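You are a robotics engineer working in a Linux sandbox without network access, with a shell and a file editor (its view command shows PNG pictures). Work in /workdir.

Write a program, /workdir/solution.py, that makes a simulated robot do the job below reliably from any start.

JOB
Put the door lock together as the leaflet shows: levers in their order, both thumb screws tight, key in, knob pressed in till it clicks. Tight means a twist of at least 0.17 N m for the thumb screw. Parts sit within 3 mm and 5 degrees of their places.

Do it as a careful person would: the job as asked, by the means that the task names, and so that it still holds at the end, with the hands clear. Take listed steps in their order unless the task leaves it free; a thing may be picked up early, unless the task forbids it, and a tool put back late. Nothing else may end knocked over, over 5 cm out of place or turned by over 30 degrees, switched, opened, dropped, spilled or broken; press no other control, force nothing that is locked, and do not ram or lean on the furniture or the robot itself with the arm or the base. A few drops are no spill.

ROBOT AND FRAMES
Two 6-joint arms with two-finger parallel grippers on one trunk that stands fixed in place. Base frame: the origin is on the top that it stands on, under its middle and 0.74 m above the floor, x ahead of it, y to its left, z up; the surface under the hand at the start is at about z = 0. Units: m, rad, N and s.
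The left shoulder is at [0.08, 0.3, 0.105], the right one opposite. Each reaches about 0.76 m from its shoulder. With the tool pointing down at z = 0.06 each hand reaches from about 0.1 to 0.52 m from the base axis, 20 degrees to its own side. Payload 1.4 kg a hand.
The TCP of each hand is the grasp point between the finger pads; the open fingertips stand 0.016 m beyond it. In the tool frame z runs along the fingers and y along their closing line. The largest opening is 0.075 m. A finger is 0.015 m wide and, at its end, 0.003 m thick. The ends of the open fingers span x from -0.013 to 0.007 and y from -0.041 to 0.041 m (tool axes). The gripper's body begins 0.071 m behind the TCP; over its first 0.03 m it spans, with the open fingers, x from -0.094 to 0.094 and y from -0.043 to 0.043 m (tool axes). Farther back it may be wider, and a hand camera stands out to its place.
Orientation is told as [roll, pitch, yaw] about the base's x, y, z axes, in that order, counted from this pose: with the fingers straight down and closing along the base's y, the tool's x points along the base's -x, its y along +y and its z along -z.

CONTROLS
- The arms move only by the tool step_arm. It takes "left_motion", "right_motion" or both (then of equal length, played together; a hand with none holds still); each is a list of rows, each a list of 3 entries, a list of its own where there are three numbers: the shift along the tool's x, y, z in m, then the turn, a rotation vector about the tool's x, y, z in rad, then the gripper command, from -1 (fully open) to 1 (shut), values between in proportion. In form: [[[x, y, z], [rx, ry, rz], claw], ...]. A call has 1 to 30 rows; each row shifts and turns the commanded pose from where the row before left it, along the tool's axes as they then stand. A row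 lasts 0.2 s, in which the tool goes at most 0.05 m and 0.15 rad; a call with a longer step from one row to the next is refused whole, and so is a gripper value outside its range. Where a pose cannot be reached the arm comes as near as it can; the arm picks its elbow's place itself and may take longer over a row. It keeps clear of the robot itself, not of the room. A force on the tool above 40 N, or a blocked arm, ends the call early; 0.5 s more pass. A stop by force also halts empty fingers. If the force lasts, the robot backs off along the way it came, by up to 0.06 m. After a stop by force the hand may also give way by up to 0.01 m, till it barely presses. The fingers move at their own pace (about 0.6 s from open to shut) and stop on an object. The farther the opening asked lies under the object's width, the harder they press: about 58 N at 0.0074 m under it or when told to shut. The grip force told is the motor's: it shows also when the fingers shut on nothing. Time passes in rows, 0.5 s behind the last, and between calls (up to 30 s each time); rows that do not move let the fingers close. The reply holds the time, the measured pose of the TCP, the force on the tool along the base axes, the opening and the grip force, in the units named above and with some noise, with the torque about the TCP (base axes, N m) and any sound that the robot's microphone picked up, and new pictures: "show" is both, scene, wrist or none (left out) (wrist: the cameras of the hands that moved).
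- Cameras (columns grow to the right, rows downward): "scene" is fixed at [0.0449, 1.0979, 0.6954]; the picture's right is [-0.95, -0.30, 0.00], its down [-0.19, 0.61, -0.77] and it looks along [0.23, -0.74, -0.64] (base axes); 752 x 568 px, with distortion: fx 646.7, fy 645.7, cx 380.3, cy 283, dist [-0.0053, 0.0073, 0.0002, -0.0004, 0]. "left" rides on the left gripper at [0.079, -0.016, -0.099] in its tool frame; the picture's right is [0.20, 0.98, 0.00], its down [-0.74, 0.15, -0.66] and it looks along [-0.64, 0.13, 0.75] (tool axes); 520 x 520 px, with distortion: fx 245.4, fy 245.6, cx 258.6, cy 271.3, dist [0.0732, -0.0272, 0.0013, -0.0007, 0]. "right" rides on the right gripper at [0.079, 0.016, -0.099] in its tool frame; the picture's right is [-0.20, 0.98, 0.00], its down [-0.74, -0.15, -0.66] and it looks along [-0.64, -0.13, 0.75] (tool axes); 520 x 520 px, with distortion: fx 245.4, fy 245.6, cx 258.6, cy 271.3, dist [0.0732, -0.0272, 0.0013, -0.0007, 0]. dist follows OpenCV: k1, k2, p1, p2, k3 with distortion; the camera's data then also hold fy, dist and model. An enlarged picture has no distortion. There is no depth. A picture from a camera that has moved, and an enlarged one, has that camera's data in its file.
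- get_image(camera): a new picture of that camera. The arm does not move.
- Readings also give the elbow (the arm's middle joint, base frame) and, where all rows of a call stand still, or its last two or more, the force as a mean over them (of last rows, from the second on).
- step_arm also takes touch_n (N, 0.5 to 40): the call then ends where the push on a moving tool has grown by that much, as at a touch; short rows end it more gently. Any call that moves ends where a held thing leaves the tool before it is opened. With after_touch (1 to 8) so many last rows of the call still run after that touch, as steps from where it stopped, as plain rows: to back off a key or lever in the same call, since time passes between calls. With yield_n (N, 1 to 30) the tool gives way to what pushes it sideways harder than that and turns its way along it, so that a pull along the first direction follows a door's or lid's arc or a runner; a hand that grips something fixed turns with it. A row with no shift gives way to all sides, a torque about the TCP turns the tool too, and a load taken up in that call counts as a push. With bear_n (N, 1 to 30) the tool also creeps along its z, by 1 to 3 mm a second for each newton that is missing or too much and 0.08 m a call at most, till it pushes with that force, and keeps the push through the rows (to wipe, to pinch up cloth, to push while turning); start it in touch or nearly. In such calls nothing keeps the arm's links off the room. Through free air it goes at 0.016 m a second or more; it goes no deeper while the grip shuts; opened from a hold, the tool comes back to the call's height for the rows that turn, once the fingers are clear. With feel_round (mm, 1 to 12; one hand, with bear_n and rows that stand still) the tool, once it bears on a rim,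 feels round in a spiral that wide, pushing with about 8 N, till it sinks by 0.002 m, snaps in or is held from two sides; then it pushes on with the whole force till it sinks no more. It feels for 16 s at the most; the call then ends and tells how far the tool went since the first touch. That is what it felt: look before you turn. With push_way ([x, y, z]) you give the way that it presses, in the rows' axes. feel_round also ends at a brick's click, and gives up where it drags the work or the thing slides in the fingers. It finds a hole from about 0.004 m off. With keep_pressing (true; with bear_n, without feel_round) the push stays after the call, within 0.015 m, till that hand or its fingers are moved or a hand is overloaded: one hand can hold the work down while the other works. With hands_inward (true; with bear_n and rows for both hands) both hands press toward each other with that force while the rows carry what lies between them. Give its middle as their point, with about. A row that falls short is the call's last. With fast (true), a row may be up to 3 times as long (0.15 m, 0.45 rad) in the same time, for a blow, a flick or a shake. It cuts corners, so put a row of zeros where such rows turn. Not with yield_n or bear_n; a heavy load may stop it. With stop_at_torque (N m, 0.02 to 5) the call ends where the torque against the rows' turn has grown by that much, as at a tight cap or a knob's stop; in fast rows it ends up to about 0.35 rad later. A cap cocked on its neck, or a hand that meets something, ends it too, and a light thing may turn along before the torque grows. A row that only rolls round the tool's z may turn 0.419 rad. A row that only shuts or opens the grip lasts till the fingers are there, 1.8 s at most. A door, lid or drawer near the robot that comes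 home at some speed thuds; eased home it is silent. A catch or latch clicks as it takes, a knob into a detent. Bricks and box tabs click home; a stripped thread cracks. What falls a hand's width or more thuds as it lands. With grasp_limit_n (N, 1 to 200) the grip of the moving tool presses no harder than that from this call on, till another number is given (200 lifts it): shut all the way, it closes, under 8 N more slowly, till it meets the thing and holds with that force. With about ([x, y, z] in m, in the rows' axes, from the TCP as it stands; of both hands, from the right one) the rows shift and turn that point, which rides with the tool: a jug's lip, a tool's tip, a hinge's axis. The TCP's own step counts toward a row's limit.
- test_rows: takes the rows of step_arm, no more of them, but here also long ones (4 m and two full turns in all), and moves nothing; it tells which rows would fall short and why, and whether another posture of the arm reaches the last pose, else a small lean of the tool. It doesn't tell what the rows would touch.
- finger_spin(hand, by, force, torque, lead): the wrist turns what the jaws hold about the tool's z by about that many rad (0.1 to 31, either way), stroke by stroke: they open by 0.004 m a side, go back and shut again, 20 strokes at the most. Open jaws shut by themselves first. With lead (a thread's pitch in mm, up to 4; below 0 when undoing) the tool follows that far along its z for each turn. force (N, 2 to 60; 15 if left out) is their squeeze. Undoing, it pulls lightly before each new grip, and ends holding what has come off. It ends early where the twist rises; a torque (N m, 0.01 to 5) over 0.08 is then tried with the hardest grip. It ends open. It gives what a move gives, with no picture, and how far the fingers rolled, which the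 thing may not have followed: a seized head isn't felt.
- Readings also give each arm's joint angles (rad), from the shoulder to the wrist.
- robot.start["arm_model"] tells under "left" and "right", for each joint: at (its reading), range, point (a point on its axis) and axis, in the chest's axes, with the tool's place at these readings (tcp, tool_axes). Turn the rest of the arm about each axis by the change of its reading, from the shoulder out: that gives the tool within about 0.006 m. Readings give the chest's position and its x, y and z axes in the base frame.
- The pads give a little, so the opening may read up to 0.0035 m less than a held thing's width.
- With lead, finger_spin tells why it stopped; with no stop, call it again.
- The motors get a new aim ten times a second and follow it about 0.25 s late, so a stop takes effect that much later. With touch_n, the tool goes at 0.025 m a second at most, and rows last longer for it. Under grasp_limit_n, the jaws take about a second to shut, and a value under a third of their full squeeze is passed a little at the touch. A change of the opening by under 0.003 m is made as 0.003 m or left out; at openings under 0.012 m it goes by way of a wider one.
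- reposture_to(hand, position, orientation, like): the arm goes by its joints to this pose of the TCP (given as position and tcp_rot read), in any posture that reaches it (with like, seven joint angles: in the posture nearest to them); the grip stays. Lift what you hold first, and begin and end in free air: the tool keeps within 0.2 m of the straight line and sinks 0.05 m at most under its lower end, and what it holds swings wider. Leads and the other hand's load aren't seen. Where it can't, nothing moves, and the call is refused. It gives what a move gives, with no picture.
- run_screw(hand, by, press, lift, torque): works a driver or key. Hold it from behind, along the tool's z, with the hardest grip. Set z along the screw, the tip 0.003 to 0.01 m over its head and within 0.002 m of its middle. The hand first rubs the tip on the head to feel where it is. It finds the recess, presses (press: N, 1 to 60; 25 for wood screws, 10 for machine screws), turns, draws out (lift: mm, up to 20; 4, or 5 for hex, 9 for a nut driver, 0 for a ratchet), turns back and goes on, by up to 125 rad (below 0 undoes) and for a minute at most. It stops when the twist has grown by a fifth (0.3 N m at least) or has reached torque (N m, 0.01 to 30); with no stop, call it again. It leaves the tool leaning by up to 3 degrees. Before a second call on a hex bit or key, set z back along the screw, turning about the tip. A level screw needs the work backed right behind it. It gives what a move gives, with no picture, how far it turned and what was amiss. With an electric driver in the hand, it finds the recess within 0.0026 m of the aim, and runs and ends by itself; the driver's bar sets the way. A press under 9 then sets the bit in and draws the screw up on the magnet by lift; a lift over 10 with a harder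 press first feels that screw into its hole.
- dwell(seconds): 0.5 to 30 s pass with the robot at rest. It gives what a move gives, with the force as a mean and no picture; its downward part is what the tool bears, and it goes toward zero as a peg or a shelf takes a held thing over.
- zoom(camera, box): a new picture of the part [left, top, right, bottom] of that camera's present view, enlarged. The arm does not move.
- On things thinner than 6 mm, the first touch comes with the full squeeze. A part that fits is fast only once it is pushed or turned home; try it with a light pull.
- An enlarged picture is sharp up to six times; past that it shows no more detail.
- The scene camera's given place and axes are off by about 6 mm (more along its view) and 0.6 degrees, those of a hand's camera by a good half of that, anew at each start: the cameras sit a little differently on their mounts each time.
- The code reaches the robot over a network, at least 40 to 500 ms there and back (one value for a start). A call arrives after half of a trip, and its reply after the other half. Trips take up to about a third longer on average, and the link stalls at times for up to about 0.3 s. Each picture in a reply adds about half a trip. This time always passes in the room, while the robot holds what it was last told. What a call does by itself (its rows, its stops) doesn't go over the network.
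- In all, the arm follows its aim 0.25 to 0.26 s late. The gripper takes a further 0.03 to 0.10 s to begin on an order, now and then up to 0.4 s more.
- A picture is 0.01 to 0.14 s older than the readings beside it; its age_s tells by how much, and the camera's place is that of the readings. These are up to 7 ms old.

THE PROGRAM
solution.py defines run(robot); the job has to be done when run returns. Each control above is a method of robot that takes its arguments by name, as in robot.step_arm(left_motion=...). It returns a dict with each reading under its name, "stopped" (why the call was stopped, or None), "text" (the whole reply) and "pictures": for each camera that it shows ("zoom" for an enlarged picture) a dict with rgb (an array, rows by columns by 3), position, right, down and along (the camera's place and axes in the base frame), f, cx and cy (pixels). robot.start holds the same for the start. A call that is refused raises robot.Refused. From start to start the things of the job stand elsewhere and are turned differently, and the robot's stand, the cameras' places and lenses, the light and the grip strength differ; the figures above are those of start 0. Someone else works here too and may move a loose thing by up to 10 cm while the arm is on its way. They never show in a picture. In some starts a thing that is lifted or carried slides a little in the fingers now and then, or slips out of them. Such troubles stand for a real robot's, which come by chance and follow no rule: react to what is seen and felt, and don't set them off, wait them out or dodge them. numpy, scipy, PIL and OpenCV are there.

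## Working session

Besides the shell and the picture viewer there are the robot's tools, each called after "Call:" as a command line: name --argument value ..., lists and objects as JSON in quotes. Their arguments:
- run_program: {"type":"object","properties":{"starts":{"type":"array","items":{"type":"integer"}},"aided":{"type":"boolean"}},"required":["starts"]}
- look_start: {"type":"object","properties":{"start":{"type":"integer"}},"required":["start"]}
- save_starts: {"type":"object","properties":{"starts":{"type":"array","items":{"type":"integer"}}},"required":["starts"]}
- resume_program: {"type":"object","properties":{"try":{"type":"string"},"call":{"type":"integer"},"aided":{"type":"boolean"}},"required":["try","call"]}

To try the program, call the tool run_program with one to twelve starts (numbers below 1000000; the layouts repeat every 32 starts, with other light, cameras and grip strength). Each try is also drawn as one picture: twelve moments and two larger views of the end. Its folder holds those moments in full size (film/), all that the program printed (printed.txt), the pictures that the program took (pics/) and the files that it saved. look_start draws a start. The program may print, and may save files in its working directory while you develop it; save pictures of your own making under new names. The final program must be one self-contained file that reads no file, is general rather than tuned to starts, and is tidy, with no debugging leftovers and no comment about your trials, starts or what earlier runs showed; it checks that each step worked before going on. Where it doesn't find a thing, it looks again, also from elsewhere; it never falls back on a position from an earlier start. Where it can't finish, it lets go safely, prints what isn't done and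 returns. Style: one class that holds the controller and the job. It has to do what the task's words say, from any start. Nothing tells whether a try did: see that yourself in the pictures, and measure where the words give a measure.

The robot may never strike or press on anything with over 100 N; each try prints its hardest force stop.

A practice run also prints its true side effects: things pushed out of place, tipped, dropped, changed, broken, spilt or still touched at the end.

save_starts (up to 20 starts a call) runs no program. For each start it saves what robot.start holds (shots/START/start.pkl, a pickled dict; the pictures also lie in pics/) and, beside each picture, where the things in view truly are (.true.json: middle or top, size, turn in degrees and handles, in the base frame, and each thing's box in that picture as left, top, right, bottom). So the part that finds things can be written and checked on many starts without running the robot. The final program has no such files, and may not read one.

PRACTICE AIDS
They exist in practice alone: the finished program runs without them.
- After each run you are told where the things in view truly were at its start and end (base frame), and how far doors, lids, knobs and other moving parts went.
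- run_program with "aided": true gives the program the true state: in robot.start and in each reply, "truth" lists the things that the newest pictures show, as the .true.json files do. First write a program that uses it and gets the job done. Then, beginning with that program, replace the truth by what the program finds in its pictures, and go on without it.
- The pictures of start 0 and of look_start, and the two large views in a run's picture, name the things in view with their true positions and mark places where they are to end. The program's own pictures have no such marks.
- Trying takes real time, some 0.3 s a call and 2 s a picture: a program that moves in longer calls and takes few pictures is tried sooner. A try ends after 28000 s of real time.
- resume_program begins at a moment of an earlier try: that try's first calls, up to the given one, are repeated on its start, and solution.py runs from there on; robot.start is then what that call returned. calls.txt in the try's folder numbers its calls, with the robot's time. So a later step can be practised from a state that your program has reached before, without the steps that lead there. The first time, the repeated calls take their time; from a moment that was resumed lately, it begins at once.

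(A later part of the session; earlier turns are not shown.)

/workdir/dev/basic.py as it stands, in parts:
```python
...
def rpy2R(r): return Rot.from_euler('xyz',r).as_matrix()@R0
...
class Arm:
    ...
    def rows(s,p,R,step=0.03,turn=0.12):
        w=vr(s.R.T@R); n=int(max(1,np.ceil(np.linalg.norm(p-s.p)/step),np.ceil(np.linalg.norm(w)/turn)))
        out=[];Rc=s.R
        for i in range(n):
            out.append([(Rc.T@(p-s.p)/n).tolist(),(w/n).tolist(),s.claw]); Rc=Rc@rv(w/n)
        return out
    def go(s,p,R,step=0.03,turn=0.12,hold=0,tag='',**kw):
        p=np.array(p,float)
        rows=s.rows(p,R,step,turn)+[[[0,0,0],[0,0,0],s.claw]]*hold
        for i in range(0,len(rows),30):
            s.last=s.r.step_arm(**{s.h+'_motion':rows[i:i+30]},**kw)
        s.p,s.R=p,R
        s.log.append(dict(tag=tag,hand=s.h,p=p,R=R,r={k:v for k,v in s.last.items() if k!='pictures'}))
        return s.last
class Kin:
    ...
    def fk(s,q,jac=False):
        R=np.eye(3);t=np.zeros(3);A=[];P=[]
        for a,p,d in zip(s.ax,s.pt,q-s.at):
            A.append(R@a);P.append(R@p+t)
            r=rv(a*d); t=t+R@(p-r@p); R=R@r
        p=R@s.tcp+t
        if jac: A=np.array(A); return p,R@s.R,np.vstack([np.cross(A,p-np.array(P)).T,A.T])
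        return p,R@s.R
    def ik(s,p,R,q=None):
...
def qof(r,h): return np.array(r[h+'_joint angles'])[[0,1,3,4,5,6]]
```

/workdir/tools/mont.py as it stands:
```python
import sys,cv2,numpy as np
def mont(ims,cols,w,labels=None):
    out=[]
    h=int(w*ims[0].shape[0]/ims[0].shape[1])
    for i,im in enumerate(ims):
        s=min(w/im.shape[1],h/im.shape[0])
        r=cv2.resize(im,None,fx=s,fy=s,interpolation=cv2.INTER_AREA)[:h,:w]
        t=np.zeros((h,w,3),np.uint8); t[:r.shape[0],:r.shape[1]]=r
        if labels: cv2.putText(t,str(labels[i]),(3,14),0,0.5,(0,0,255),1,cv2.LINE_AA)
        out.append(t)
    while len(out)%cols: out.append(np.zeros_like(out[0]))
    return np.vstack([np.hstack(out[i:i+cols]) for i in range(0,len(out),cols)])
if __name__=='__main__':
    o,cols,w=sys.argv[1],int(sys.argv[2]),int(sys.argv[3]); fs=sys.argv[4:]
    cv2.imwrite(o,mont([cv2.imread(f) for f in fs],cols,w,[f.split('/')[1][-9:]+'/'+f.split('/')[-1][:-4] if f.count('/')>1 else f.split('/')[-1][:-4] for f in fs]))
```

```bash
cd /workdir; cat > solution.py <<'E'
import sys; sys.path.insert(0,'/workdir/dev')
from basic import *
CP=np.array([0.079,-0.016,-0.099])
def run(robot):
    log=[]; a=Arm(robot,'left',log); K=Kin(robot.start,'left'); shots=[]
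    T={}
    for t in robot.start['truth']: T.setdefault(t['name'],t)
    def snap(tag,P,rad,full=False):
        r=robot.get_image(camera='left'); p=r['pictures']['left']
        rd={k:v for k,v in a.last.items() if k!='pictures'}
        d=np.array(P)-p['position']; z=d@p['along']
        c=np.array([p['cx']+p['f']*(d@p['right'])/z, p['cy']+p['f']*(d@p['down'])/z]); h=min(259,p['f']*rad/z+22)
        c=np.clip(c,h,520-h)
        zz=robot.zoom(camera='left',box=[int(c[0]-h),int(c[1]-h),int(c[0]+h),int(c[1]+h)])['pictures']['zoom']
        shots.append(dict(tag=tag,full=p,zoom=zz,r=rd,truth=r.get('truth')))
    def goto(p,rpy):
        R=rpy2R(np.radians(rpy)); q,ok=K.ik(np.array(p),R)
        if not ok: print('no ik',p,rpy); return False
        q0,_=K.ik(a.p,a.R,qof(a.last,'left'))
        n=int(np.abs(q-q0).max()/0.08)+1; rows=[]
        for i in range(1,n+1):
            pp,RR=K.fk(q0+(q-q0)*i/n); 
            if i<n: pp[2]=max(pp[2],min(a.p[2],p[2]))
            rows+=a.rows(pp,RR,0.045,0.14); a.p,a.R=pp,RR
        for i in range(0,len(rows),30): a.last=robot.step_arm(left_motion=rows[i:i+30])
        a.go(a.p,a.R,hold=1)
        if a.last['stopped']: print(a.last['stopped'])
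        return True
    def view(tag,P,yaw,pitch,ahead,z,rad):
        y=np.radians(yaw); p=np.array([P[0]+ahead*np.cos(y),P[1]+ahead*np.sin(y),z])
        if goto(p,[0,pitch,yaw]): snap(tag,P,rad)
    C=T['lock case']['centre']
    for yaw,pitch,ah,z in [(0,0,0,.12),(0,15,0.02,.10),(-60,0,0,.13),(-110,0,0,.12),(-90,30,0,.12),(50,0,0,.13),(95,0,0,.12),(90,30,0,.12),(0,-25,0.03,.16),(30,0,0.04,.15)]:
        view('case',C,yaw,pitch,ah,z,0.09)
    for n,rad,z in [('lock cover',.09,.12),('blued lock lever',.07,.11),('door key',.04,.14),('coil spring',.02,.09),('latch bolt',.07,.11),('thumb screw',.02,.1),('dead bolt',.07,.11),('spindle follower',.02,.1),('door knob',.05,.12)]:
        P=T[n]['centre']; b=np.degrees(np.arctan2(P[1]-.3,P[0]-.06))
        if n=='latch bolt': vs=[(0,0,-.01),(-60,0,0),(80,20,0)]
        else: vs=[(0,10,.01),(-80,0,0),(80,25,0)]
        for dy,pitch,ah in vs: view(n,P,b+dy,pitch,ah,z,rad)
        goto([a.p[0],a.p[1],0.15],[0,-10,b])
    goto([0.33,0.5,0.17],[0,-25,0])
    for bx in ([0,130,260,390],[130,130,390,390],[260,130,520,390]):
        shots.append(dict(tag='leaflet',zoom=robot.zoom(camera='left',box=bx)['pictures']['zoom']))
    goto([0.3,0.45,0.12],[0,0,0])
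    for c in (-1,0,0.6,1):
        a.claw=c; a.go(a.p,a.R,hold=6)
        snap('finger',a.p,0.05)
    pickle.dump((robot.start['truth'],shots),open('shots.pkl','wb'))
E
```

```text
(no output)
```

Call:
run_program --starts '[14,22]' --aided true

```text
start 14: the program ran to its end; ended at 196 s after 142 calls; force stops 0; side effects: none; picture: runs/007_start14/film.png
truly, at the start (base frame, m): latch bolt middle [0.191, 0.477, 0.022], turned 45.0 degrees; spindle follower middle [0.402, 0.374, 0.026], turned 62.0 degrees; coil spring middle [0.285, 0.376, 0.018], turned 162.0 degrees; dead bolt middle [0.232, 0.624, 0.022], turned -53.0 degrees; brass lock lever middle [0.31, 0.064, 0.023], turned -90.0 degrees; copper lock lever middle [0.2, 0.064, 0.023], turned -90.0 degrees; blued lock lever middle [0.255, 0.064, 0.023], turned -90.0 degrees; lock cover middle [0.425, 0.035, 0.03], turned -90.0 degrees; door key middle [0.205, 0.198, 0.05], turned -90.0 degrees; thumb screw middle [0.518, 0.25, 0.013], turned -145.0 degrees; thumb screw middle [0.448, 0.417, 0.025], turned 89.0 degrees; door knob middle [0.372, 0.62, 0.027], turned 93.0 degrees; lock case middle [0.33, 0.25, 0.026], turned -90.0 degrees; lock parts board middle [0.33, 0.25, 0.026], turned -90.0 degrees; striped cloth middle [0.626, -0.116, 0.026], its own corners [[0.558, -0.107, 0.001], [0.621, -0.235, 0.001], [0.604, -0.209, 0.057], [0.653, 0.046, 0.001]], 18% lying open; door lock leaflet middle [0.611, 0.533, 0.133], turned -88.0 degrees
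truly, at the end (base frame, m): latch bolt middle [0.191, 0.477, 0.022], turned 45.0 degrees; spindle follower middle [0.402, 0.374, 0.026], turned 62.0 degrees; coil spring middle [0.285, 0.376, 0.018], turned 162.0 degrees; dead bolt middle [0.232, 0.624, 0.022], turned -53.0 degrees; brass lock lever middle [0.31, 0.064, 0.023], turned -90.0 degrees; copper lock lever middle [0.2, 0.064, 0.023], turned -90.0 degrees; blued lock lever middle [0.255, 0.064, 0.023], turned -90.0 degrees; lock cover middle [0.425, 0.035, 0.03], turned -90.0 degrees; door key middle [0.205, 0.198, 0.05], turned -90.0 degrees; thumb screw middle [0.518, 0.25, 0.013], turned -145.0 degrees; thumb screw middle [0.448, 0.417, 0.025], turned 89.0 degrees; door knob middle [0.372, 0.62, 0.027], turned 93.0 degrees; lock case middle [0.33, 0.25, 0.026], turned -90.0 degrees; lock parts board middle [0.33, 0.25, 0.026], turned -90.0 degrees; striped cloth middle [0.626, -0.116, 0.026], its own corners [[0.558, -0.107, 0.001], [0.621, -0.235, 0.001], [0.604, -0.209, 0.057], [0.653, 0.046, 0.001]], 18% lying open; door lock leaflet middle [0.611, 0.533, 0.133], turned -88.0 degrees
no ik [0.43309215 0.02912488 0.12      ] [0, 10, np.float64(-35.98067756861832)]
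no ik [0.425 0.035 0.12 ] [0, 0, np.float64(-115.98067756861832)]
no ik [0.425 0.035 0.12 ] [0, 25, np.float64(44.01932243138168)]
no ik [0.52794094 0.24891474 0.1       ] [0, 10, np.float64(-6.230324614005641)]
no ik [0.518 0.25  0.1  ] [0, 0, np.float64(-86.23032461400564)]
no ik [0.518 0.25  0.1  ] [0, 25, np.float64(73.76967538599436)]
no ik [0.23668889 0.63283257 0.11      ] [0, 10, np.float64(62.03776779562563)]
no ik [0.41177382 0.3761148  0.1       ] [0, 10, np.float64(12.209119758496245)]
no ik [0.378981 0.62716  0.12    ] [0, 10, np.float64(45.725224299059256)]
no ik [0.372 0.62  0.12 ] [0, 0, np.float64(-34.274775700940744)]
no ik [0.372 0.62  0.12 ] [0, 25, np.float64(125.72522429905925)]

start 22: the program ran to its end; ended at 194 s after 123 calls; force stops 0; side effects: none; picture: runs/007_start22/film.png
truly, at the start (base frame, m): latch bolt middle [0.435, 0.495, 0.022], turned -90.0 degrees; spindle follower middle [0.301, 0.435, 0.026], turned 41.0 degrees; coil spring middle [0.422, 0.2, 0.018], turned -30.0 degrees; dead bolt middle [0.4, 0.705, 0.016], turned -115.0 degrees; brass lock lever middle [0.31, 0.064, 0.023], turned -90.0 degrees; copper lock lever middle [0.2, 0.064, 0.023], turned -90.0 degrees; blued lock lever middle [0.255, 0.064, 0.023], turned -90.0 degrees; lock cover middle [0.425, 0.035, 0.03], turned -90.0 degrees; door key middle [0.205, 0.198, 0.05], turned -90.0 degrees; thumb screw middle [0.483, 0.276, 0.025], turned -77.0 degrees; thumb screw middle [0.122, 0.374, 0.013], turned 101.0 degrees; door knob middle [0.315, 0.668, 0.02], turned -70.0 degrees; striped cloth middle [0.626, -0.116, 0.026], its own corners [[0.558, -0.107, 0.001], [0.621, -0.235, 0.001], [0.604, -0.209, 0.057], [0.653, 0.046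, 0.001]], 18% lying open; lock case middle [0.33, 0.25, 0.026], turned -90.0 degrees; lock parts board middle [0.33, 0.25, 0.026], turned -90.0 degrees; door lock leaflet middle [0.614, 0.543, 0.133], turned -90.0 degrees
truly, at the end (base frame, m): latch bolt middle [0.435, 0.495, 0.022], turned -90.0 degrees; spindle follower middle [0.301, 0.435, 0.026], turned 41.0 degrees; coil spring middle [0.422, 0.2, 0.018], turned -30.0 degrees; dead bolt middle [0.4, 0.705, 0.016], turned -115.0 degrees; brass lock lever middle [0.31, 0.064, 0.023], turned -90.0 degrees; copper lock lever middle [0.2, 0.064, 0.023], turned -90.0 degrees; blued lock lever middle [0.255, 0.064, 0.023], turned -90.0 degrees; lock cover middle [0.425, 0.035, 0.03], turned -90.0 degrees; door key middle [0.205, 0.198, 0.05], turned -90.0 degrees; thumb screw middle [0.483, 0.276, 0.025], turned -77.0 degrees; door knob middle [0.315, 0.668, 0.02], turned -70.0 degrees; lock case middle [0.33, 0.25, 0.026], turned -90.0 degrees; lock parts board middle [0.33, 0.25, 0.026], turned -90.0 degrees; striped cloth middle [0.626, -0.116, 0.026], its own corners [[0.558, -0.107, 0.001], [0.621, -0.235, 0.001], [0.604, -0.209, 0.057], [0.653, 0.046, 0.001]], 18% lying open; door lock leaflet middle [0.614, 0.543, 0.133], turned -90.0 degrees
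no ik [0.43309215 0.02912488 0.12      ] [0, 10, np.float64(-35.98067756861832)]
no ik [0.425 0.035 0.12 ] [0, 0, np.float64(-115.98067756861832)]
no ik [0.425 0.035 0.12 ] [0, 25, np.float64(44.01932243138168)]
no ik [0.43163898 0.1973373  0.09      ] [0, 10, np.float64(-15.442446600069564)]
no ik [0.42612783 0.49038647 0.11      ] [0, 0, np.float64(27.474431626277134)]
no ik [0.435 0.495 0.11 ] [0, 0, np.float64(-32.52556837372286)]
no ik [0.435 0.495 0.11 ] [0, 20, np.float64(107.47443162627714)]
no ik [0.49298394 0.27543354 0.1       ] [0, 10, np.float64(-3.2473427903229175)]
no ik [0.483 0.276 0.1  ] [0, 25, np.float64(76.75265720967708)]
no ik [0.4064297  0.71265891 0.11      ] [0, 10, np.float64(49.98633377123549)]
no ik [0.4   0.705 0.11 ] [0, 0, np.float64(-30.013666228764507)]
no ik [0.4   0.705 0.11 ] [0, 25, np.float64(129.98633377123548)]
no ik [np.float64(0.4829990196672542), np.float64(0.27600005557169394), 0.15] [0, -10, np.float64(49.98633377123549)]
no ik [0.32069558 0.67621951 0.12      ] [0, 10, np.float64(55.280565167982154)]
no ik [0.315 0.668 0.12 ] [0, 0, np.float64(-24.719434832017846)]
no ik [0.315 0.668 0.12 ] [0, 25, np.float64(135.28056516798216)]
```

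```bash
cd /workdir; cat > tools/t2.py <<'E'
import sys,pickle,cv2,numpy as np
sys.path.insert(0,'tools'); from mont import mont
tr,sh=pickle.load(open(sys.argv[1]+'/shots.pkl','rb'))
print([(i,s['tag']) for i,s in enumerate(sh)])
ims=[];lab=[]
for a in sys.argv[4:]:
    k='full' if a[0]=='f' else 'zoom'; i=int(a.lstrip('f'))
    ims.append(sh[i][k]['rgb'][...,::-1].copy()); lab.append(a)
cv2.imwrite('view/m.jpg',mont(ims,int(sys.argv[2]),int(sys.argv[3]),lab))
E
python3 tools/t2.py runs/007_start14 3 520 f0 0 1 3 4 7
```

```text
[(0, 'case'), (1, 'case'), (2, 'case'), (3, 'case'), (4, 'case'), (5, 'case'), (6, 'case'), (7, 'case'), (8, 'case'), (9, 'case'), (10, 'blued lock lever'), (11, 'blued lock lever'), (12, 'blued lock lever'), (13, 'door key'), (14, 'door key'), (15, 'door key'), (16, 'coil spring'), (17, 'coil spring'), (18, 'coil spring'), (19, 'latch bolt'), (20, 'latch bolt'), (21, 'latch bolt'), (22, 'dead bolt'), (23, 'dead bolt'), (24, 'spindle follower'), (25, 'spindle follower'), (26, 'leaflet'), (27, 'leaflet'), (28, 'leaflet'), (29, 'finger'), (30, 'finger'), (31, 'finger'), (32, 'finger')]
```

View /workdir/view/m.jpg

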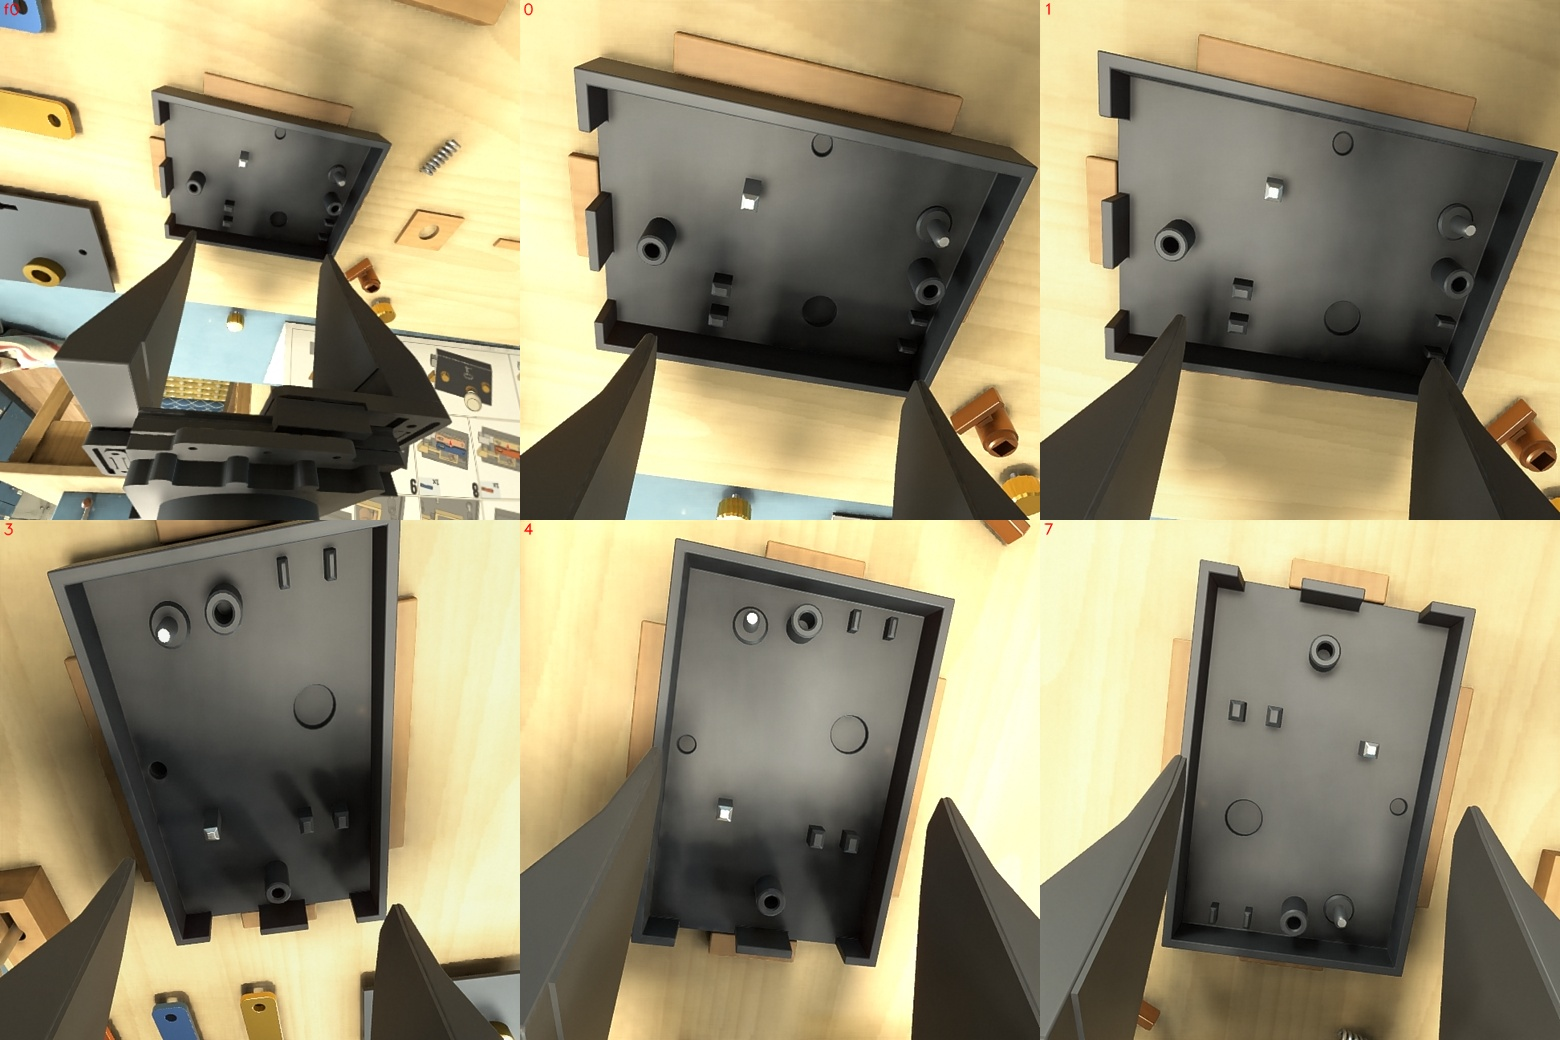

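```bash
cd /workdir; cat > dev/vis.py <<'E'
import numpy as np, cv2
from types import SimpleNamespace as NS
from scipy.spatial.transform import Rotation

MM = 1e-3
X, Y, Z = np.eye(3)


# ---------------------------------------------------------------- poses

def unit(v):
    v = np.asarray(v, float)
    return v / np.maximum(np.linalg.norm(v, axis=-1, keepdims=True), 1e-12)


def turn(vector):
    return Rotation.from_rotvec(vector).as_matrix()


def turn_of(matrix):
    return Rotation.from_matrix(matrix[:3, :3]).as_rotvec()


def pose(place=(0, 0, 0), axes=np.eye(3)):
    out = np.eye(4)
    out[:3, :3], out[:3, 3] = axes, place
    return out


def inv(p):
    return pose(-p[:3, :3].T @ p[:3, 3], p[:3, :3].T)


def carry(p, points):
    return np.asarray(points) @ p[:3, :3].T + p[:3, 3]


def nudged(p, twist, pivot):
    """The pose turned about a pivot and shifted, both in the outer frame."""
    r = turn(twist[3:])
    return pose(pivot - r @ pivot + twist[:3], r) @ p


def twist_to(p, q, pivot):
    """The twist about a pivot that takes pose p to pose q."""
    d = q @ inv(p)
    return np.r_[carry(d, pivot) - pivot, turn_of(d)]


# ---------------------------------------------------------------- shapes

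def rect(x0, x1, y0, y1):
    return [(x0, y0), (x1, y0), (x1, y1), (x0, y1)]


def arc(x, y, r, start=0, end=360, step=15):
    a = np.radians(np.linspace(start, end, int(round(abs(end - start) / step)) + 1))
    return list(zip(x + r * np.cos(a), y + r * np.sin(a)))[:-1 if abs(end - start) == 360 else None]


def prism(outline, z0, z1, cut=False, top=None, frame=np.eye(4)):
    """An upright solid (mm) over a counter-clockwise outline; `top` is its outline at z1 if it tapers."""
    low = np.array(outline, float)
    return NS(kind='prism', low=low, high=low if top is None else np.array(top, float),
              z=(z0, z1), cut=cut, frame=frame)


def lathe(profile, at=(0, 0), cut=False, frame=np.eye(4)):
    """A round solid (mm) from its (radius, height) profile, listed from the bottom up."""
    return NS(kind='lathe', profile=np.array(profile, float), cut=cut, frame=frame @ pose((*at, 0)))


def within(solid, points):
    """Which of the points (mm) lie in one solid."""
    p = carry(inv(solid.frame), points)
    if solid.kind == 'lathe':
        r, z = solid.profile.T
        z = z + 1e-6 * np.arange(len(z))
        return np.hypot(p[:, 0], p[:, 1]) < np.interp(p[:, 2], z, r, left=-1, right=-1)
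    t = (p[:, 2] - solid.z[0]) / (solid.z[1] - solid.z[0])
    both = np.vstack([solid.low, solid.high])
    near = np.flatnonzero((t > 0) & (t < 1) & (p[:, :2] > both.min(0)).all(1) & (p[:, :2] < both.max(0)).all(1))
    x, y, t = p[near, 0], p[near, 1], t[near, None]
    odd = np.zeros(len(near), bool)
    bx, by = (solid.low[-1] + t * (solid.high[-1] - solid.low[-1])).T
    for low, high in zip(solid.low, solid.high):
        (ax, ay), (bx, by) = (bx, by), (low + t * (high - low)).T
        odd ^= ((ay > y) != (by > y)) & (((x - ax) * (by - ay) - (y - ay) * (bx - ax)) * (by - ay) < 0)
    out = np.zeros(len(p), bool)
    out[near] = odd
    return out


def filled(solids, points):
    out = np.zeros(len(points), bool)
    for solid in solids:
        out = out & ~within(solid, points) if solid.cut else out | within(solid, points)
    return out


def solid_edges(solid, pitch):
    """Points along a solid's edges, with their directions, and along the curved sides that may form its outline."""
    edges, sides = [], []

    def along(a, b):
        n = max(1, int(round(np.linalg.norm(b - a) / pitch)))
        return a + np.outer((np.arange(n) + 0.5) / n, b - a)

    if solid.kind == 'prism':
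        low, high = (np.c_[ring, np.full(len(ring), z)] for ring, z in zip((solid.low, solid.high), solid.z))
        ways = unit(np.roll(low, -1, 0) - low)
        corner = np.sum(ways * np.roll(ways, 1, 0), 1) < 0.8
        lines = [pair for ring in (low, high) for pair in zip(ring, np.roll(ring, -1, 0))]
        for a, b in lines + list(zip(low[corner], high[corner])):
            edges += [np.r_[p, unit(b - a)] for p in along(a, b)]
    else:
        line = np.vstack([(0, solid.profile[0, 1]), solid.profile, (0, solid.profile[-1, 1])])
        ways = unit(np.diff(line, axis=0))
        for (r, z), before, after in zip(solid.profile, ways, ways[1:]):
            if before @ after < 0.8 and r > 0:
                for a in np.linspace(0, 2 * np.pi, max(12, int(2 * np.pi * r / pitch)), endpoint=False):
                    edges.append((r * np.cos(a), r * np.sin(a), z, -np.sin(a), np.cos(a), 0))
        for a, b, way in zip(solid.profile, solid.profile[1:], ways[1:]):
            if way[1] > 0.1 and not solid.cut:
                sides += [np.r_[solid.frame[:3, 3] + z * solid.frame[:3, 2], solid.frame[:3, 2], r, -way[0] / way[1]]
                          for r, z in along(a, b)]
    edges = np.reshape(edges, (-1, 6))
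    return np.c_[carry(solid.frame, edges[:, :3]), edges[:, 3:] @ solid.frame[:3, :3].T], np.reshape(sides, (-1, 8))


def build(solids, pitch=1.5, cell=0.5):
    """A shape (m) for finding and for clearance: its real edges, its round sides and a grid of what it fills."""
    edges, sides = (np.vstack(each) for each in zip(*(solid_edges(s, pitch) for s in solids)))
    across = unit(np.cross(edges[:, 3:], (0.37, 0.53, 0.76)))
    angles = np.linspace(0, 2 * np.pi, 24, endpoint=False)[:, None, None]
    ring = np.cos(angles) * across + np.sin(angles) * np.cross(edges[:, 3:], across)
    share = filled(solids, (edges[:, :3] + 0.2 * ring).reshape(-1, 3)).reshape(24, -1).sum(0)
    edges = edges[(share > 1) & (share < 23) & (np.abs(share - 12) > 1)]
    reach = np.sqrt(np.maximum(1 - sides[:, 3:6] ** 2, 0)) * sides[:, 6:7]
    extent = np.vstack([edges[:, :3], sides[:, :3] - reach, sides[:, :3] + reach])
    low, high = extent.min(0) - 2.13 * cell, extent.max(0) + 2 * cell
    size = np.ceil((high - low) / cell).astype(int)
    layer = np.c_[np.indices(size[:2]).reshape(2, -1).T, np.zeros(size[0] * size[1])] + 0.5
    grid = np.stack([filled(solids, low + (layer + k * Z) * cell).reshape(size[:2]) for k in range(size[2])], -1)
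    core = ndimage.binary_erosion(grid)
    skin = (np.argwhere(grid & ~core) + 0.5) * cell + low
    skin = skin[np.unique(np.floor(skin / 2), axis=0, return_index=True)[1]]
    return NS(edge=edges[:, :3] * MM, way=edges[:, 3:], centre=sides[:, :3] * MM, axis=sides[:, 3:6],
              radius=sides[:, 6] * MM, slope=sides[:, 7], low=low * MM, high=high * MM, cell=cell * MM,
              middle=(low + high) / 2 * MM, size=np.linalg.norm(high - low) * MM, core=core, skin=skin * MM,
              pitch=pitch * MM)


def hidden(shape, points, eye):
    """Which points the shape hides from the eye (all in the shape's frame)."""
    rays = unit(eye - points)
    with np.errstate(divide='ignore', invalid='ignore'):
        a, b = (shape.low - points) / rays, (shape.high - points) / rays
    enter, leave = np.maximum(np.minimum(a, b).max(1), shape.cell), np.maximum(a, b).min(1)
    leave = np.minimum(leave, np.linalg.norm(eye - points, axis=1))
    out = np.zeros(len(points), bool)
    live = np.flatnonzero(leave > enter)
    start = ((points + rays * enter[:, None] - shape.low) / shape.cell).astype(np.float32)
    rays, left = rays.astype(np.float32), (leave - enter) / shape.cell
    steps = np.arange(0, 36, 1.5, dtype=np.float32)
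    while len(live):
        at = (start[live, None] + rays[live, None] * steps[:, None]).astype(np.int32)
        out[live] = shape.core.ravel()[np.ravel_multi_index(at.T, shape.core.shape, mode='clip')].any(0)
        steps = steps + 36
        live = live[~out[live] & (left[live] > steps[0])]
    return out


def outline(shape, place, eye, others=(), every=1):
    """The shape's edge points that the eye sees, with the normals of their planes of sight, in the outer frame."""
    e = carry(inv(place), eye)
    points, way = shape.edge[::every], shape.way[::every]
    normals = np.cross(unit(points - e), way)
    keep = np.linalg.norm(normals, axis=1) > 0.25
    points, normals = points[keep], unit(normals[keep])
    if len(shape.radius):
        centre, axis, radius, slope = (v[::every] for v in (shape.centre, shape.axis, shape.radius, shape.slope))
        height = np.sum((e - centre) * axis, 1)
        out = e - centre - height[:, None] * axis
        cos = (radius - slope * height) / np.maximum(np.linalg.norm(out, axis=1), 1e-9)
        keep = np.abs(cos) < 0.97
        for sign in (1, -1):
            side = cos[:, None] * unit(out) + sign * np.sqrt(1 - np.minimum(cos ** 2, 1))[:, None] * np.cross(axis, unit(out))
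            points = np.vstack([points, (centre + radius[:, None] * side)[keep]])
            normals = np.vstack([normals, unit(side + slope[:, None] * axis)[keep]])
    keep = ~hidden(shape, points, e)
    points, normals = carry(place, points[keep]), normals[keep] @ place[:3, :3].T
    for other, where in others:
        keep = ~hidden(other, carry(inv(where), points), carry(inv(where), eye))
        points, normals = points[keep], normals[keep]
    return points, normals


# ---------------------------------------------------------------- pictures

def make_view(picture):
    """A picture without distortion, its camera's pose and the strength and direction of its edges."""
    rgb, f, centre = picture['rgb'], picture['f'], np.array([picture['cx'], picture['cy']])
    if 'dist' in picture:
        lens = np.array([[f, 0, centre[0]], [0, picture['fy'], centre[1]], [0, 0, 1]])
        plain = np.array([[f, 0, centre[0]], [0, f, centre[1]], [0, 0, 1]])
        rgb = cv2.undistort(rgb, lens, np.array(picture['dist'], float), None, plain)
    u, _, v = np.linalg.svd(np.c_[picture['right'], picture['down'], picture['along']])
    level = cv2.GaussianBlur(np.log(rgb.astype(np.float32) + 40), (0, 0), 0.7)
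    gx, gy = (cv2.Scharr(level, -1, *d, scale=1 / 32) for d in ((1, 0), (0, 1)))
    tensor = np.dstack([(gx * gx).mean(2), (gx * gy).mean(2), (gy * gy).mean(2)])
    noise = max(float(np.sqrt(np.median(tensor[..., 0] + tensor[..., 2]))), 0.002)
    return NS(rgb=rgb, f=f, centre=centre, pose=pose(picture['position'], u @ v), tensor=tensor / noise ** 2, maps={})


def project(view, points):
    p = carry(inv(view.pose), points)
    return view.centre + view.f * p[..., :2] / np.maximum(p[..., 2:], 1e-3), p[..., 2]


def sight(view, pixels):
    """The directions in which the camera sees these pixels."""
    p = (np.asarray(pixels, float) - view.centre) / view.f
    return unit(np.concatenate([p, np.ones_like(p[..., :1])], -1) @ view.pose[:3, :3].T)


def in_picture(view, pixels, margin=2):
    return ((pixels > margin) & (pixels < np.array(view.rgb.shape[1::-1]) - 1 - margin)).all(-1)


def edge_strength(tensor, nx, ny):
    """How surely an edge with this normal lies here, from 0 to 1, and its plain contrast."""
    across = tensor[..., 0] * nx * nx + 2 * tensor[..., 1] * nx * ny + tensor[..., 2] * ny * ny
    clear = np.sqrt(np.maximum(across - 3 * (tensor[..., 0] + tensor[..., 2] - across) - 4, 0))
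    return clear / (clear + 4), np.sqrt(np.maximum(across, 0))


def edge_peaks(view, points, normals, reach):
    """For each model point, the picture's edges along its normal: their offsets (px) and weights."""
    pixels, depth = project(view, points)
    keep = in_picture(view, pixels)
    flat = normals[keep] @ view.pose[:3, :2]
    gain = view.f / depth[keep] / np.linalg.norm(flat, axis=1)
    flat = unit(flat)
    steps = np.arange(-reach, reach + 1.0)
    if not keep.any():
        return keep, gain, np.zeros((0, 1)), np.zeros((0, 1))
    at = (pixels[keep, None] + steps[:, None] * flat[:, None]).astype(np.float32)
    sure, size = edge_strength(cv2.remap(view.tensor, at, None, cv2.INTER_LINEAR), flat[:, :1], flat[:, 1:])
    a, b, c = size[:, :-2], size[:, 1:-1], size[:, 2:]
    peak = (b >= a) & (b > c)
    offset = steps[1:-1] + np.where(peak, 0.5 * (a - c) / np.minimum(a - 2 * b + c, -1e-9), 0)
    return keep, gain, offset, sure[:, 1:-1] * peak


def refine(views, shape, place, prior, others=(), widths=(4, 2, 1, 0.7), expected=None):
    """Fit a shape's pose to the edges in the views. `prior` is the information matrix of the expected pose."""
    expected = place if expected is None else expected
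    pivot = carry(expected, shape.middle)
    for width in widths:
        rows, offsets, weights = [], [], []
        for view in views:
            points, normals = outline(shape, place, view.pose[:3, 3], others)
            keep, gain, offset, weight = edge_peaks(view, points, normals, int(3 * max(widths)) + 2)
            rows.append(np.c_[normals, np.cross(points - pivot, normals)][keep] * gain[:, None])
            offsets.append(offset)
            weights.append(weight)
        live = [i for i, r in enumerate(rows) if len(r)]
        if not live:
            return NS(pose=place, score=0.0, count=0, info=prior)
        rows, offsets, weights = (np.vstack([v[i] for i in live]) for v in (rows, offsets, weights))
        step, pull = np.zeros(6), twist_to(place, expected, pivot)
        for _ in range(8):
            miss = offsets - (rows @ step)[:, None]
            like = weights * np.exp(-0.5 * (miss / width) ** 2)
            share = like / (like.sum(1, keepdims=True) + 0.15)
            info = (rows.T * share.sum(1)) @ rows / (2 * width) ** 2 + prior
            step += np.linalg.solve(info, rows.T @ (share * miss).sum(1) / (2 * width) ** 2 + prior @ (pull - step))
        place = nudged(place, step, pivot)
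    score = (weights * np.exp(-0.5 * (miss / 1.2) ** 2)).max(1)
    return NS(pose=place, score=float(score.mean()), count=len(score), info=info)


def spread(shift, angle):
    """An information matrix from standard deviations in mm and degrees."""
    return np.diag(np.r_[np.broadcast_to(shift, 3) * MM, np.radians(np.broadcast_to(angle, 3))] ** -2.0)


def edge_maps(view, shrink):
    """Blurred maps of the edges in each of 12 directions, at a coarser scale."""
    if shrink not in view.maps:
        maps = []
        for a in np.arange(12) * np.pi / 12:
            sure = edge_strength(view.tensor, np.float32(np.cos(a)), np.float32(np.sin(a)))[0]
            sure = cv2.dilate(cv2.blur(sure, (3, 3)), np.ones((shrink | 1,) * 2))[::shrink, ::shrink]
            maps.append(cv2.GaussianBlur(sure, (0, 0), 0.7))
        maps = np.array(maps)
        view.maps[shrink] = maps - 0.5 * maps.mean(0)
    return view.maps[shrink]


def slide(view, shape, places, reach, others=(), shrink=2, level=False):
    """Shift each pose across the picture to where its edges fit best; gives (score, pose), the best first."""
    maps, out = edge_maps(view, shrink), []
    depth = project(view, carry(places[0], shape.middle))[1]
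    r = int(np.ceil(reach * view.f / max(depth, 0.05) / shrink))
    windows = np.lib.stride_tricks.sliding_window_view(np.pad(maps, ((0, 0), (2 * r,) * 2, (2 * r,) * 2)), (2 * r + 1,) * 2, (1, 2))
    for place in places:
        points, normals = outline(shape, place, view.pose[:3, 3], others, max(1, len(shape.edge) // 400))
        cells = np.round(project(view, points)[0] / shrink).astype(int) + r
        keep = ((cells >= 0) & (cells < windows.shape[2:0:-1])).all(1)
        flat = normals[keep] @ view.pose[:3, :2]
        bins = np.round(np.arctan2(flat[:, 1], flat[:, 0]) / np.pi * 12).astype(int) % 12
        total = windows[bins, cells[keep, 1], cells[keep, 0]].sum(0) / (len(points) + 10)
        row, col = np.unravel_index(total.argmax(), total.shape)
        middle, eye = carry(place, shape.middle), view.pose[:3, 3]
        ray = sight(view, project(view, middle)[0] + (np.array([col, row]) - r) * shrink)
        if level:
            moved = pose(eye + ray * (middle[2] - eye[2]) / ray[2] - middle) @ place
        else:
            moved = nudged(place, np.r_[0, 0, 0, np.cross(unit(middle - eye), ray)], eye)
        out.append((float(total.max()), moved))
    return sorted(out, key=lambda each: -each[0])

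from scipy import ndimage
E
cat > dev/dbg.py <<'E'
import sys,pickle; sys.path.insert(0,'/workdir/dev'); sys.path.insert(0,'/workdir/tools')
from vis import *
from mont import mont
np.set_printoptions(precision=2,suppress=True,linewidth=200)
def draw(view,items,others=(),scale=1,gamma=1.0,crop=None):
    im=(255*(view.rgb[...,::-1]/255.)**gamma).astype(np.uint8)
    im=cv2.resize(im,None,fx=scale,fy=scale,interpolation=cv2.INTER_CUBIC); allp=[]
    for k,(sh,p) in enumerate(items):
        pts,_=outline(sh,p,view.pose[:3,3],list(others)+[it for j,it in enumerate(items) if j!=k]); px=(project(view,pts)[0]+.5)*scale-.5
        if k==0: allp=px
        for x,y in px:
            if abs(x)<1e4 and abs(y)<1e4: cv2.circle(im,(int(x*16),int(y*16)),12,[(0,0,255),(0,255,0),(255,0,255),(255,255,0)][k%4],-1,cv2.LINE_AA,4)
    if crop and len(allp):
        c=(allp.min(0)+allp.max(0))/2; h=int((allp.max(0)-allp.min(0)).max()/2+crop); im=cv2.getRectSubPix(im,(2*h,2*h),tuple(c))
    return im
def ortho(view,place,xr,yr,z,res=8,grid=10,gamma=1.0):
    xs=np.arange(xr[0],xr[1],1/res); ys=np.arange(yr[1],yr[0],-1/res)
    P=np.stack([*np.meshgrid(xs,ys),np.full((len(ys),len(xs)),z)],-1)*MM
    im=cv2.remap(view.rgb[...,::-1].copy(),project(view,carry(place,P))[0].astype(np.float32),None,cv2.INTER_CUBIC)
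    im=(255*(im/255.)**gamma).astype(np.uint8); o=im.copy()
    for x in range(int(np.ceil(xr[0]/grid))*grid,xr[1],grid):
        u=int((x-xr[0])*res); cv2.line(o,(u,0),(u,9999),(0,255,255),1); cv2.putText(im,str(x),(u+1,10),0,.4,(0,0,255),1);cv2.putText(o,str(x),(u+1,10),0,.4,(0,0,255),1)
    for y in range(int(np.ceil(yr[0]/grid))*grid,yr[1],grid):
        v=int((yr[1]-y)*res); cv2.line(o,(0,v),(9999,v),(0,255,255),1); cv2.putText(im,str(y),(0,v-1),0,.4,(0,0,255),1);cv2.putText(o,str(y),(0,v-1),0,.4,(0,0,255),1)
    return cv2.addWeighted(im,.75,o,.25,0)
def tp(t,dz=0): return pose(np.array(t['centre'])+[0,0,dz],turn(Z*np.radians(t['yaw'])))
def save(im): cv2.imwrite('/workdir/view/m.jpg',im,[cv2.IMWRITE_JPEG_QUALITY,90])
def pp(p): return np.r_[p[:3,3]*1e3,np.degrees(turn_of(p))]
E
cat > tools/t3.py <<'E'
import sys,time; sys.path.insert(0,'/workdir/dev')
from dbg import *
t0=time.time()
case=build([prism(rect(-76,76,-52,52),0,27),prism(rect(-72,72,-48,48),4,28,cut=True)],2,1)
print(time.time()-t0,len(case.edge))
C=pose((.33,.25,.012),turn(-Z*np.pi/2)); ims=[];res=[]
for run in ('007_start14','007_start22'):
  tr,sh=pickle.load(open(f'runs/{run}/shots.pkl','rb'))
  for s in sh[:10]:
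    t0=time.time()
    v=make_view(s['zoom']); eye=v.pose[:3,3]
    H=[nudged(C,np.r_[unit(C[:3,3]-eye)*d,Z*np.radians(a)],C[:3,3]) for a in (-4,-2,0,2,4) for d in (-.008,0,.008)]
    c=slide(v,case,H,0.025,shrink=3)
    f=max((refine([v],case,p,spread(20,5),widths=(6,4,3,2,1,.7)) for _,p in c[:4]),key=lambda f:f.score)
    cam=C@inv(f.pose)@v.pose
    print('%.2f %.2f'%(c[0][0],f.score),f.count,twist_to(v.pose,cam,eye)*np.r_[[1e3]*3,[57.3]*3],'%.2f'%(time.time()-t0))
    res.append((s['zoom'],f.pose))
    ims.append(draw(v,[(case,f.pose)]))
pickle.dump(res,open('view/casefits.pkl','wb'))
v=make_view(res[7][0]);a=ortho(v,res[7][1],(-90,90),(-65,65),4,res=6,gamma=.6)
save(np.vstack([a,cv2.resize(mont([ims[i] for i in (0,4,17)],3,360),(a.shape[1],360))]))
E
python3 tools/t3.py
```

```text
0.16482853889465332 852
0.35 0.54 557 [-9.69 -1.75 -2.62  0.11 -2.48 -1.09] 0.14
0.36 0.40 543 [ -5.45 -19.04  -2.35   3.86  -1.5   -1.6 ] 0.12
0.39 0.60 593 [ 1.57  0.16  4.48  0.    0.65 -0.9 ] 0.13
0.35 0.53 575 [ 1.37  0.31  2.65  0.32 -0.63 -0.94] 0.12
0.38 0.56 542 [-4.94  6.23 -1.29 -2.17 -1.09 -0.76] 0.12
0.39 0.61 647 [-7.05 -5.81 -1.54  0.47 -2.14 -1.29] 0.13
0.39 0.56 537 [-2.47 -5.97  2.81  0.11 -1.47 -1.42] 0.12
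0.38 0.58 553 [-8.42 -5.02  2.59  0.8  -3.11 -1.23] 0.12
0.24 0.48 338 [ 18.87 -28.8    8.12   5.57   5.36   2.7 ] 0.10
0.38 0.58 482 [-3.75 -2.57 -0.2  -0.07 -0.89 -1.37] 0.11
0.31 0.46 549 [ -6.7    5.25 -10.49  -1.23  -3.35  -0.36] 0.12
0.33 0.44 633 [-15.51   0.14  -2.78  -1.89  -6.28  -0.37] 0.11
0.32 0.52 555 [ 6.57  0.93 -6.56 -1.64 -0.24 -0.28] 0.12
0.26 0.50 466 [ 0.31 -2.57 -7.24 -2.03 -1.95 -0.14] 0.11
0.32 0.54 530 [ -3.65   8.63 -13.75  -4.28  -1.76   0.27] 0.12
0.35 0.49 558 [-5.86  3.08 -5.8  -0.74 -2.23 -0.29] 0.13
0.35 0.54 569 [-9.   -0.74 -1.53 -0.69 -2.42 -0.67] 0.12
0.34 0.56 551 [-14.69  -2.51  -4.4    0.72  -3.79  -0.39] 0.12
0.20 0.43 323 [23.38 12.27  8.81 -2.59  5.   -1.6 ] 0.10
0.35 0.52 464 [-6.28  5.41 -7.59 -0.95 -2.65 -0.64] 0.11
```

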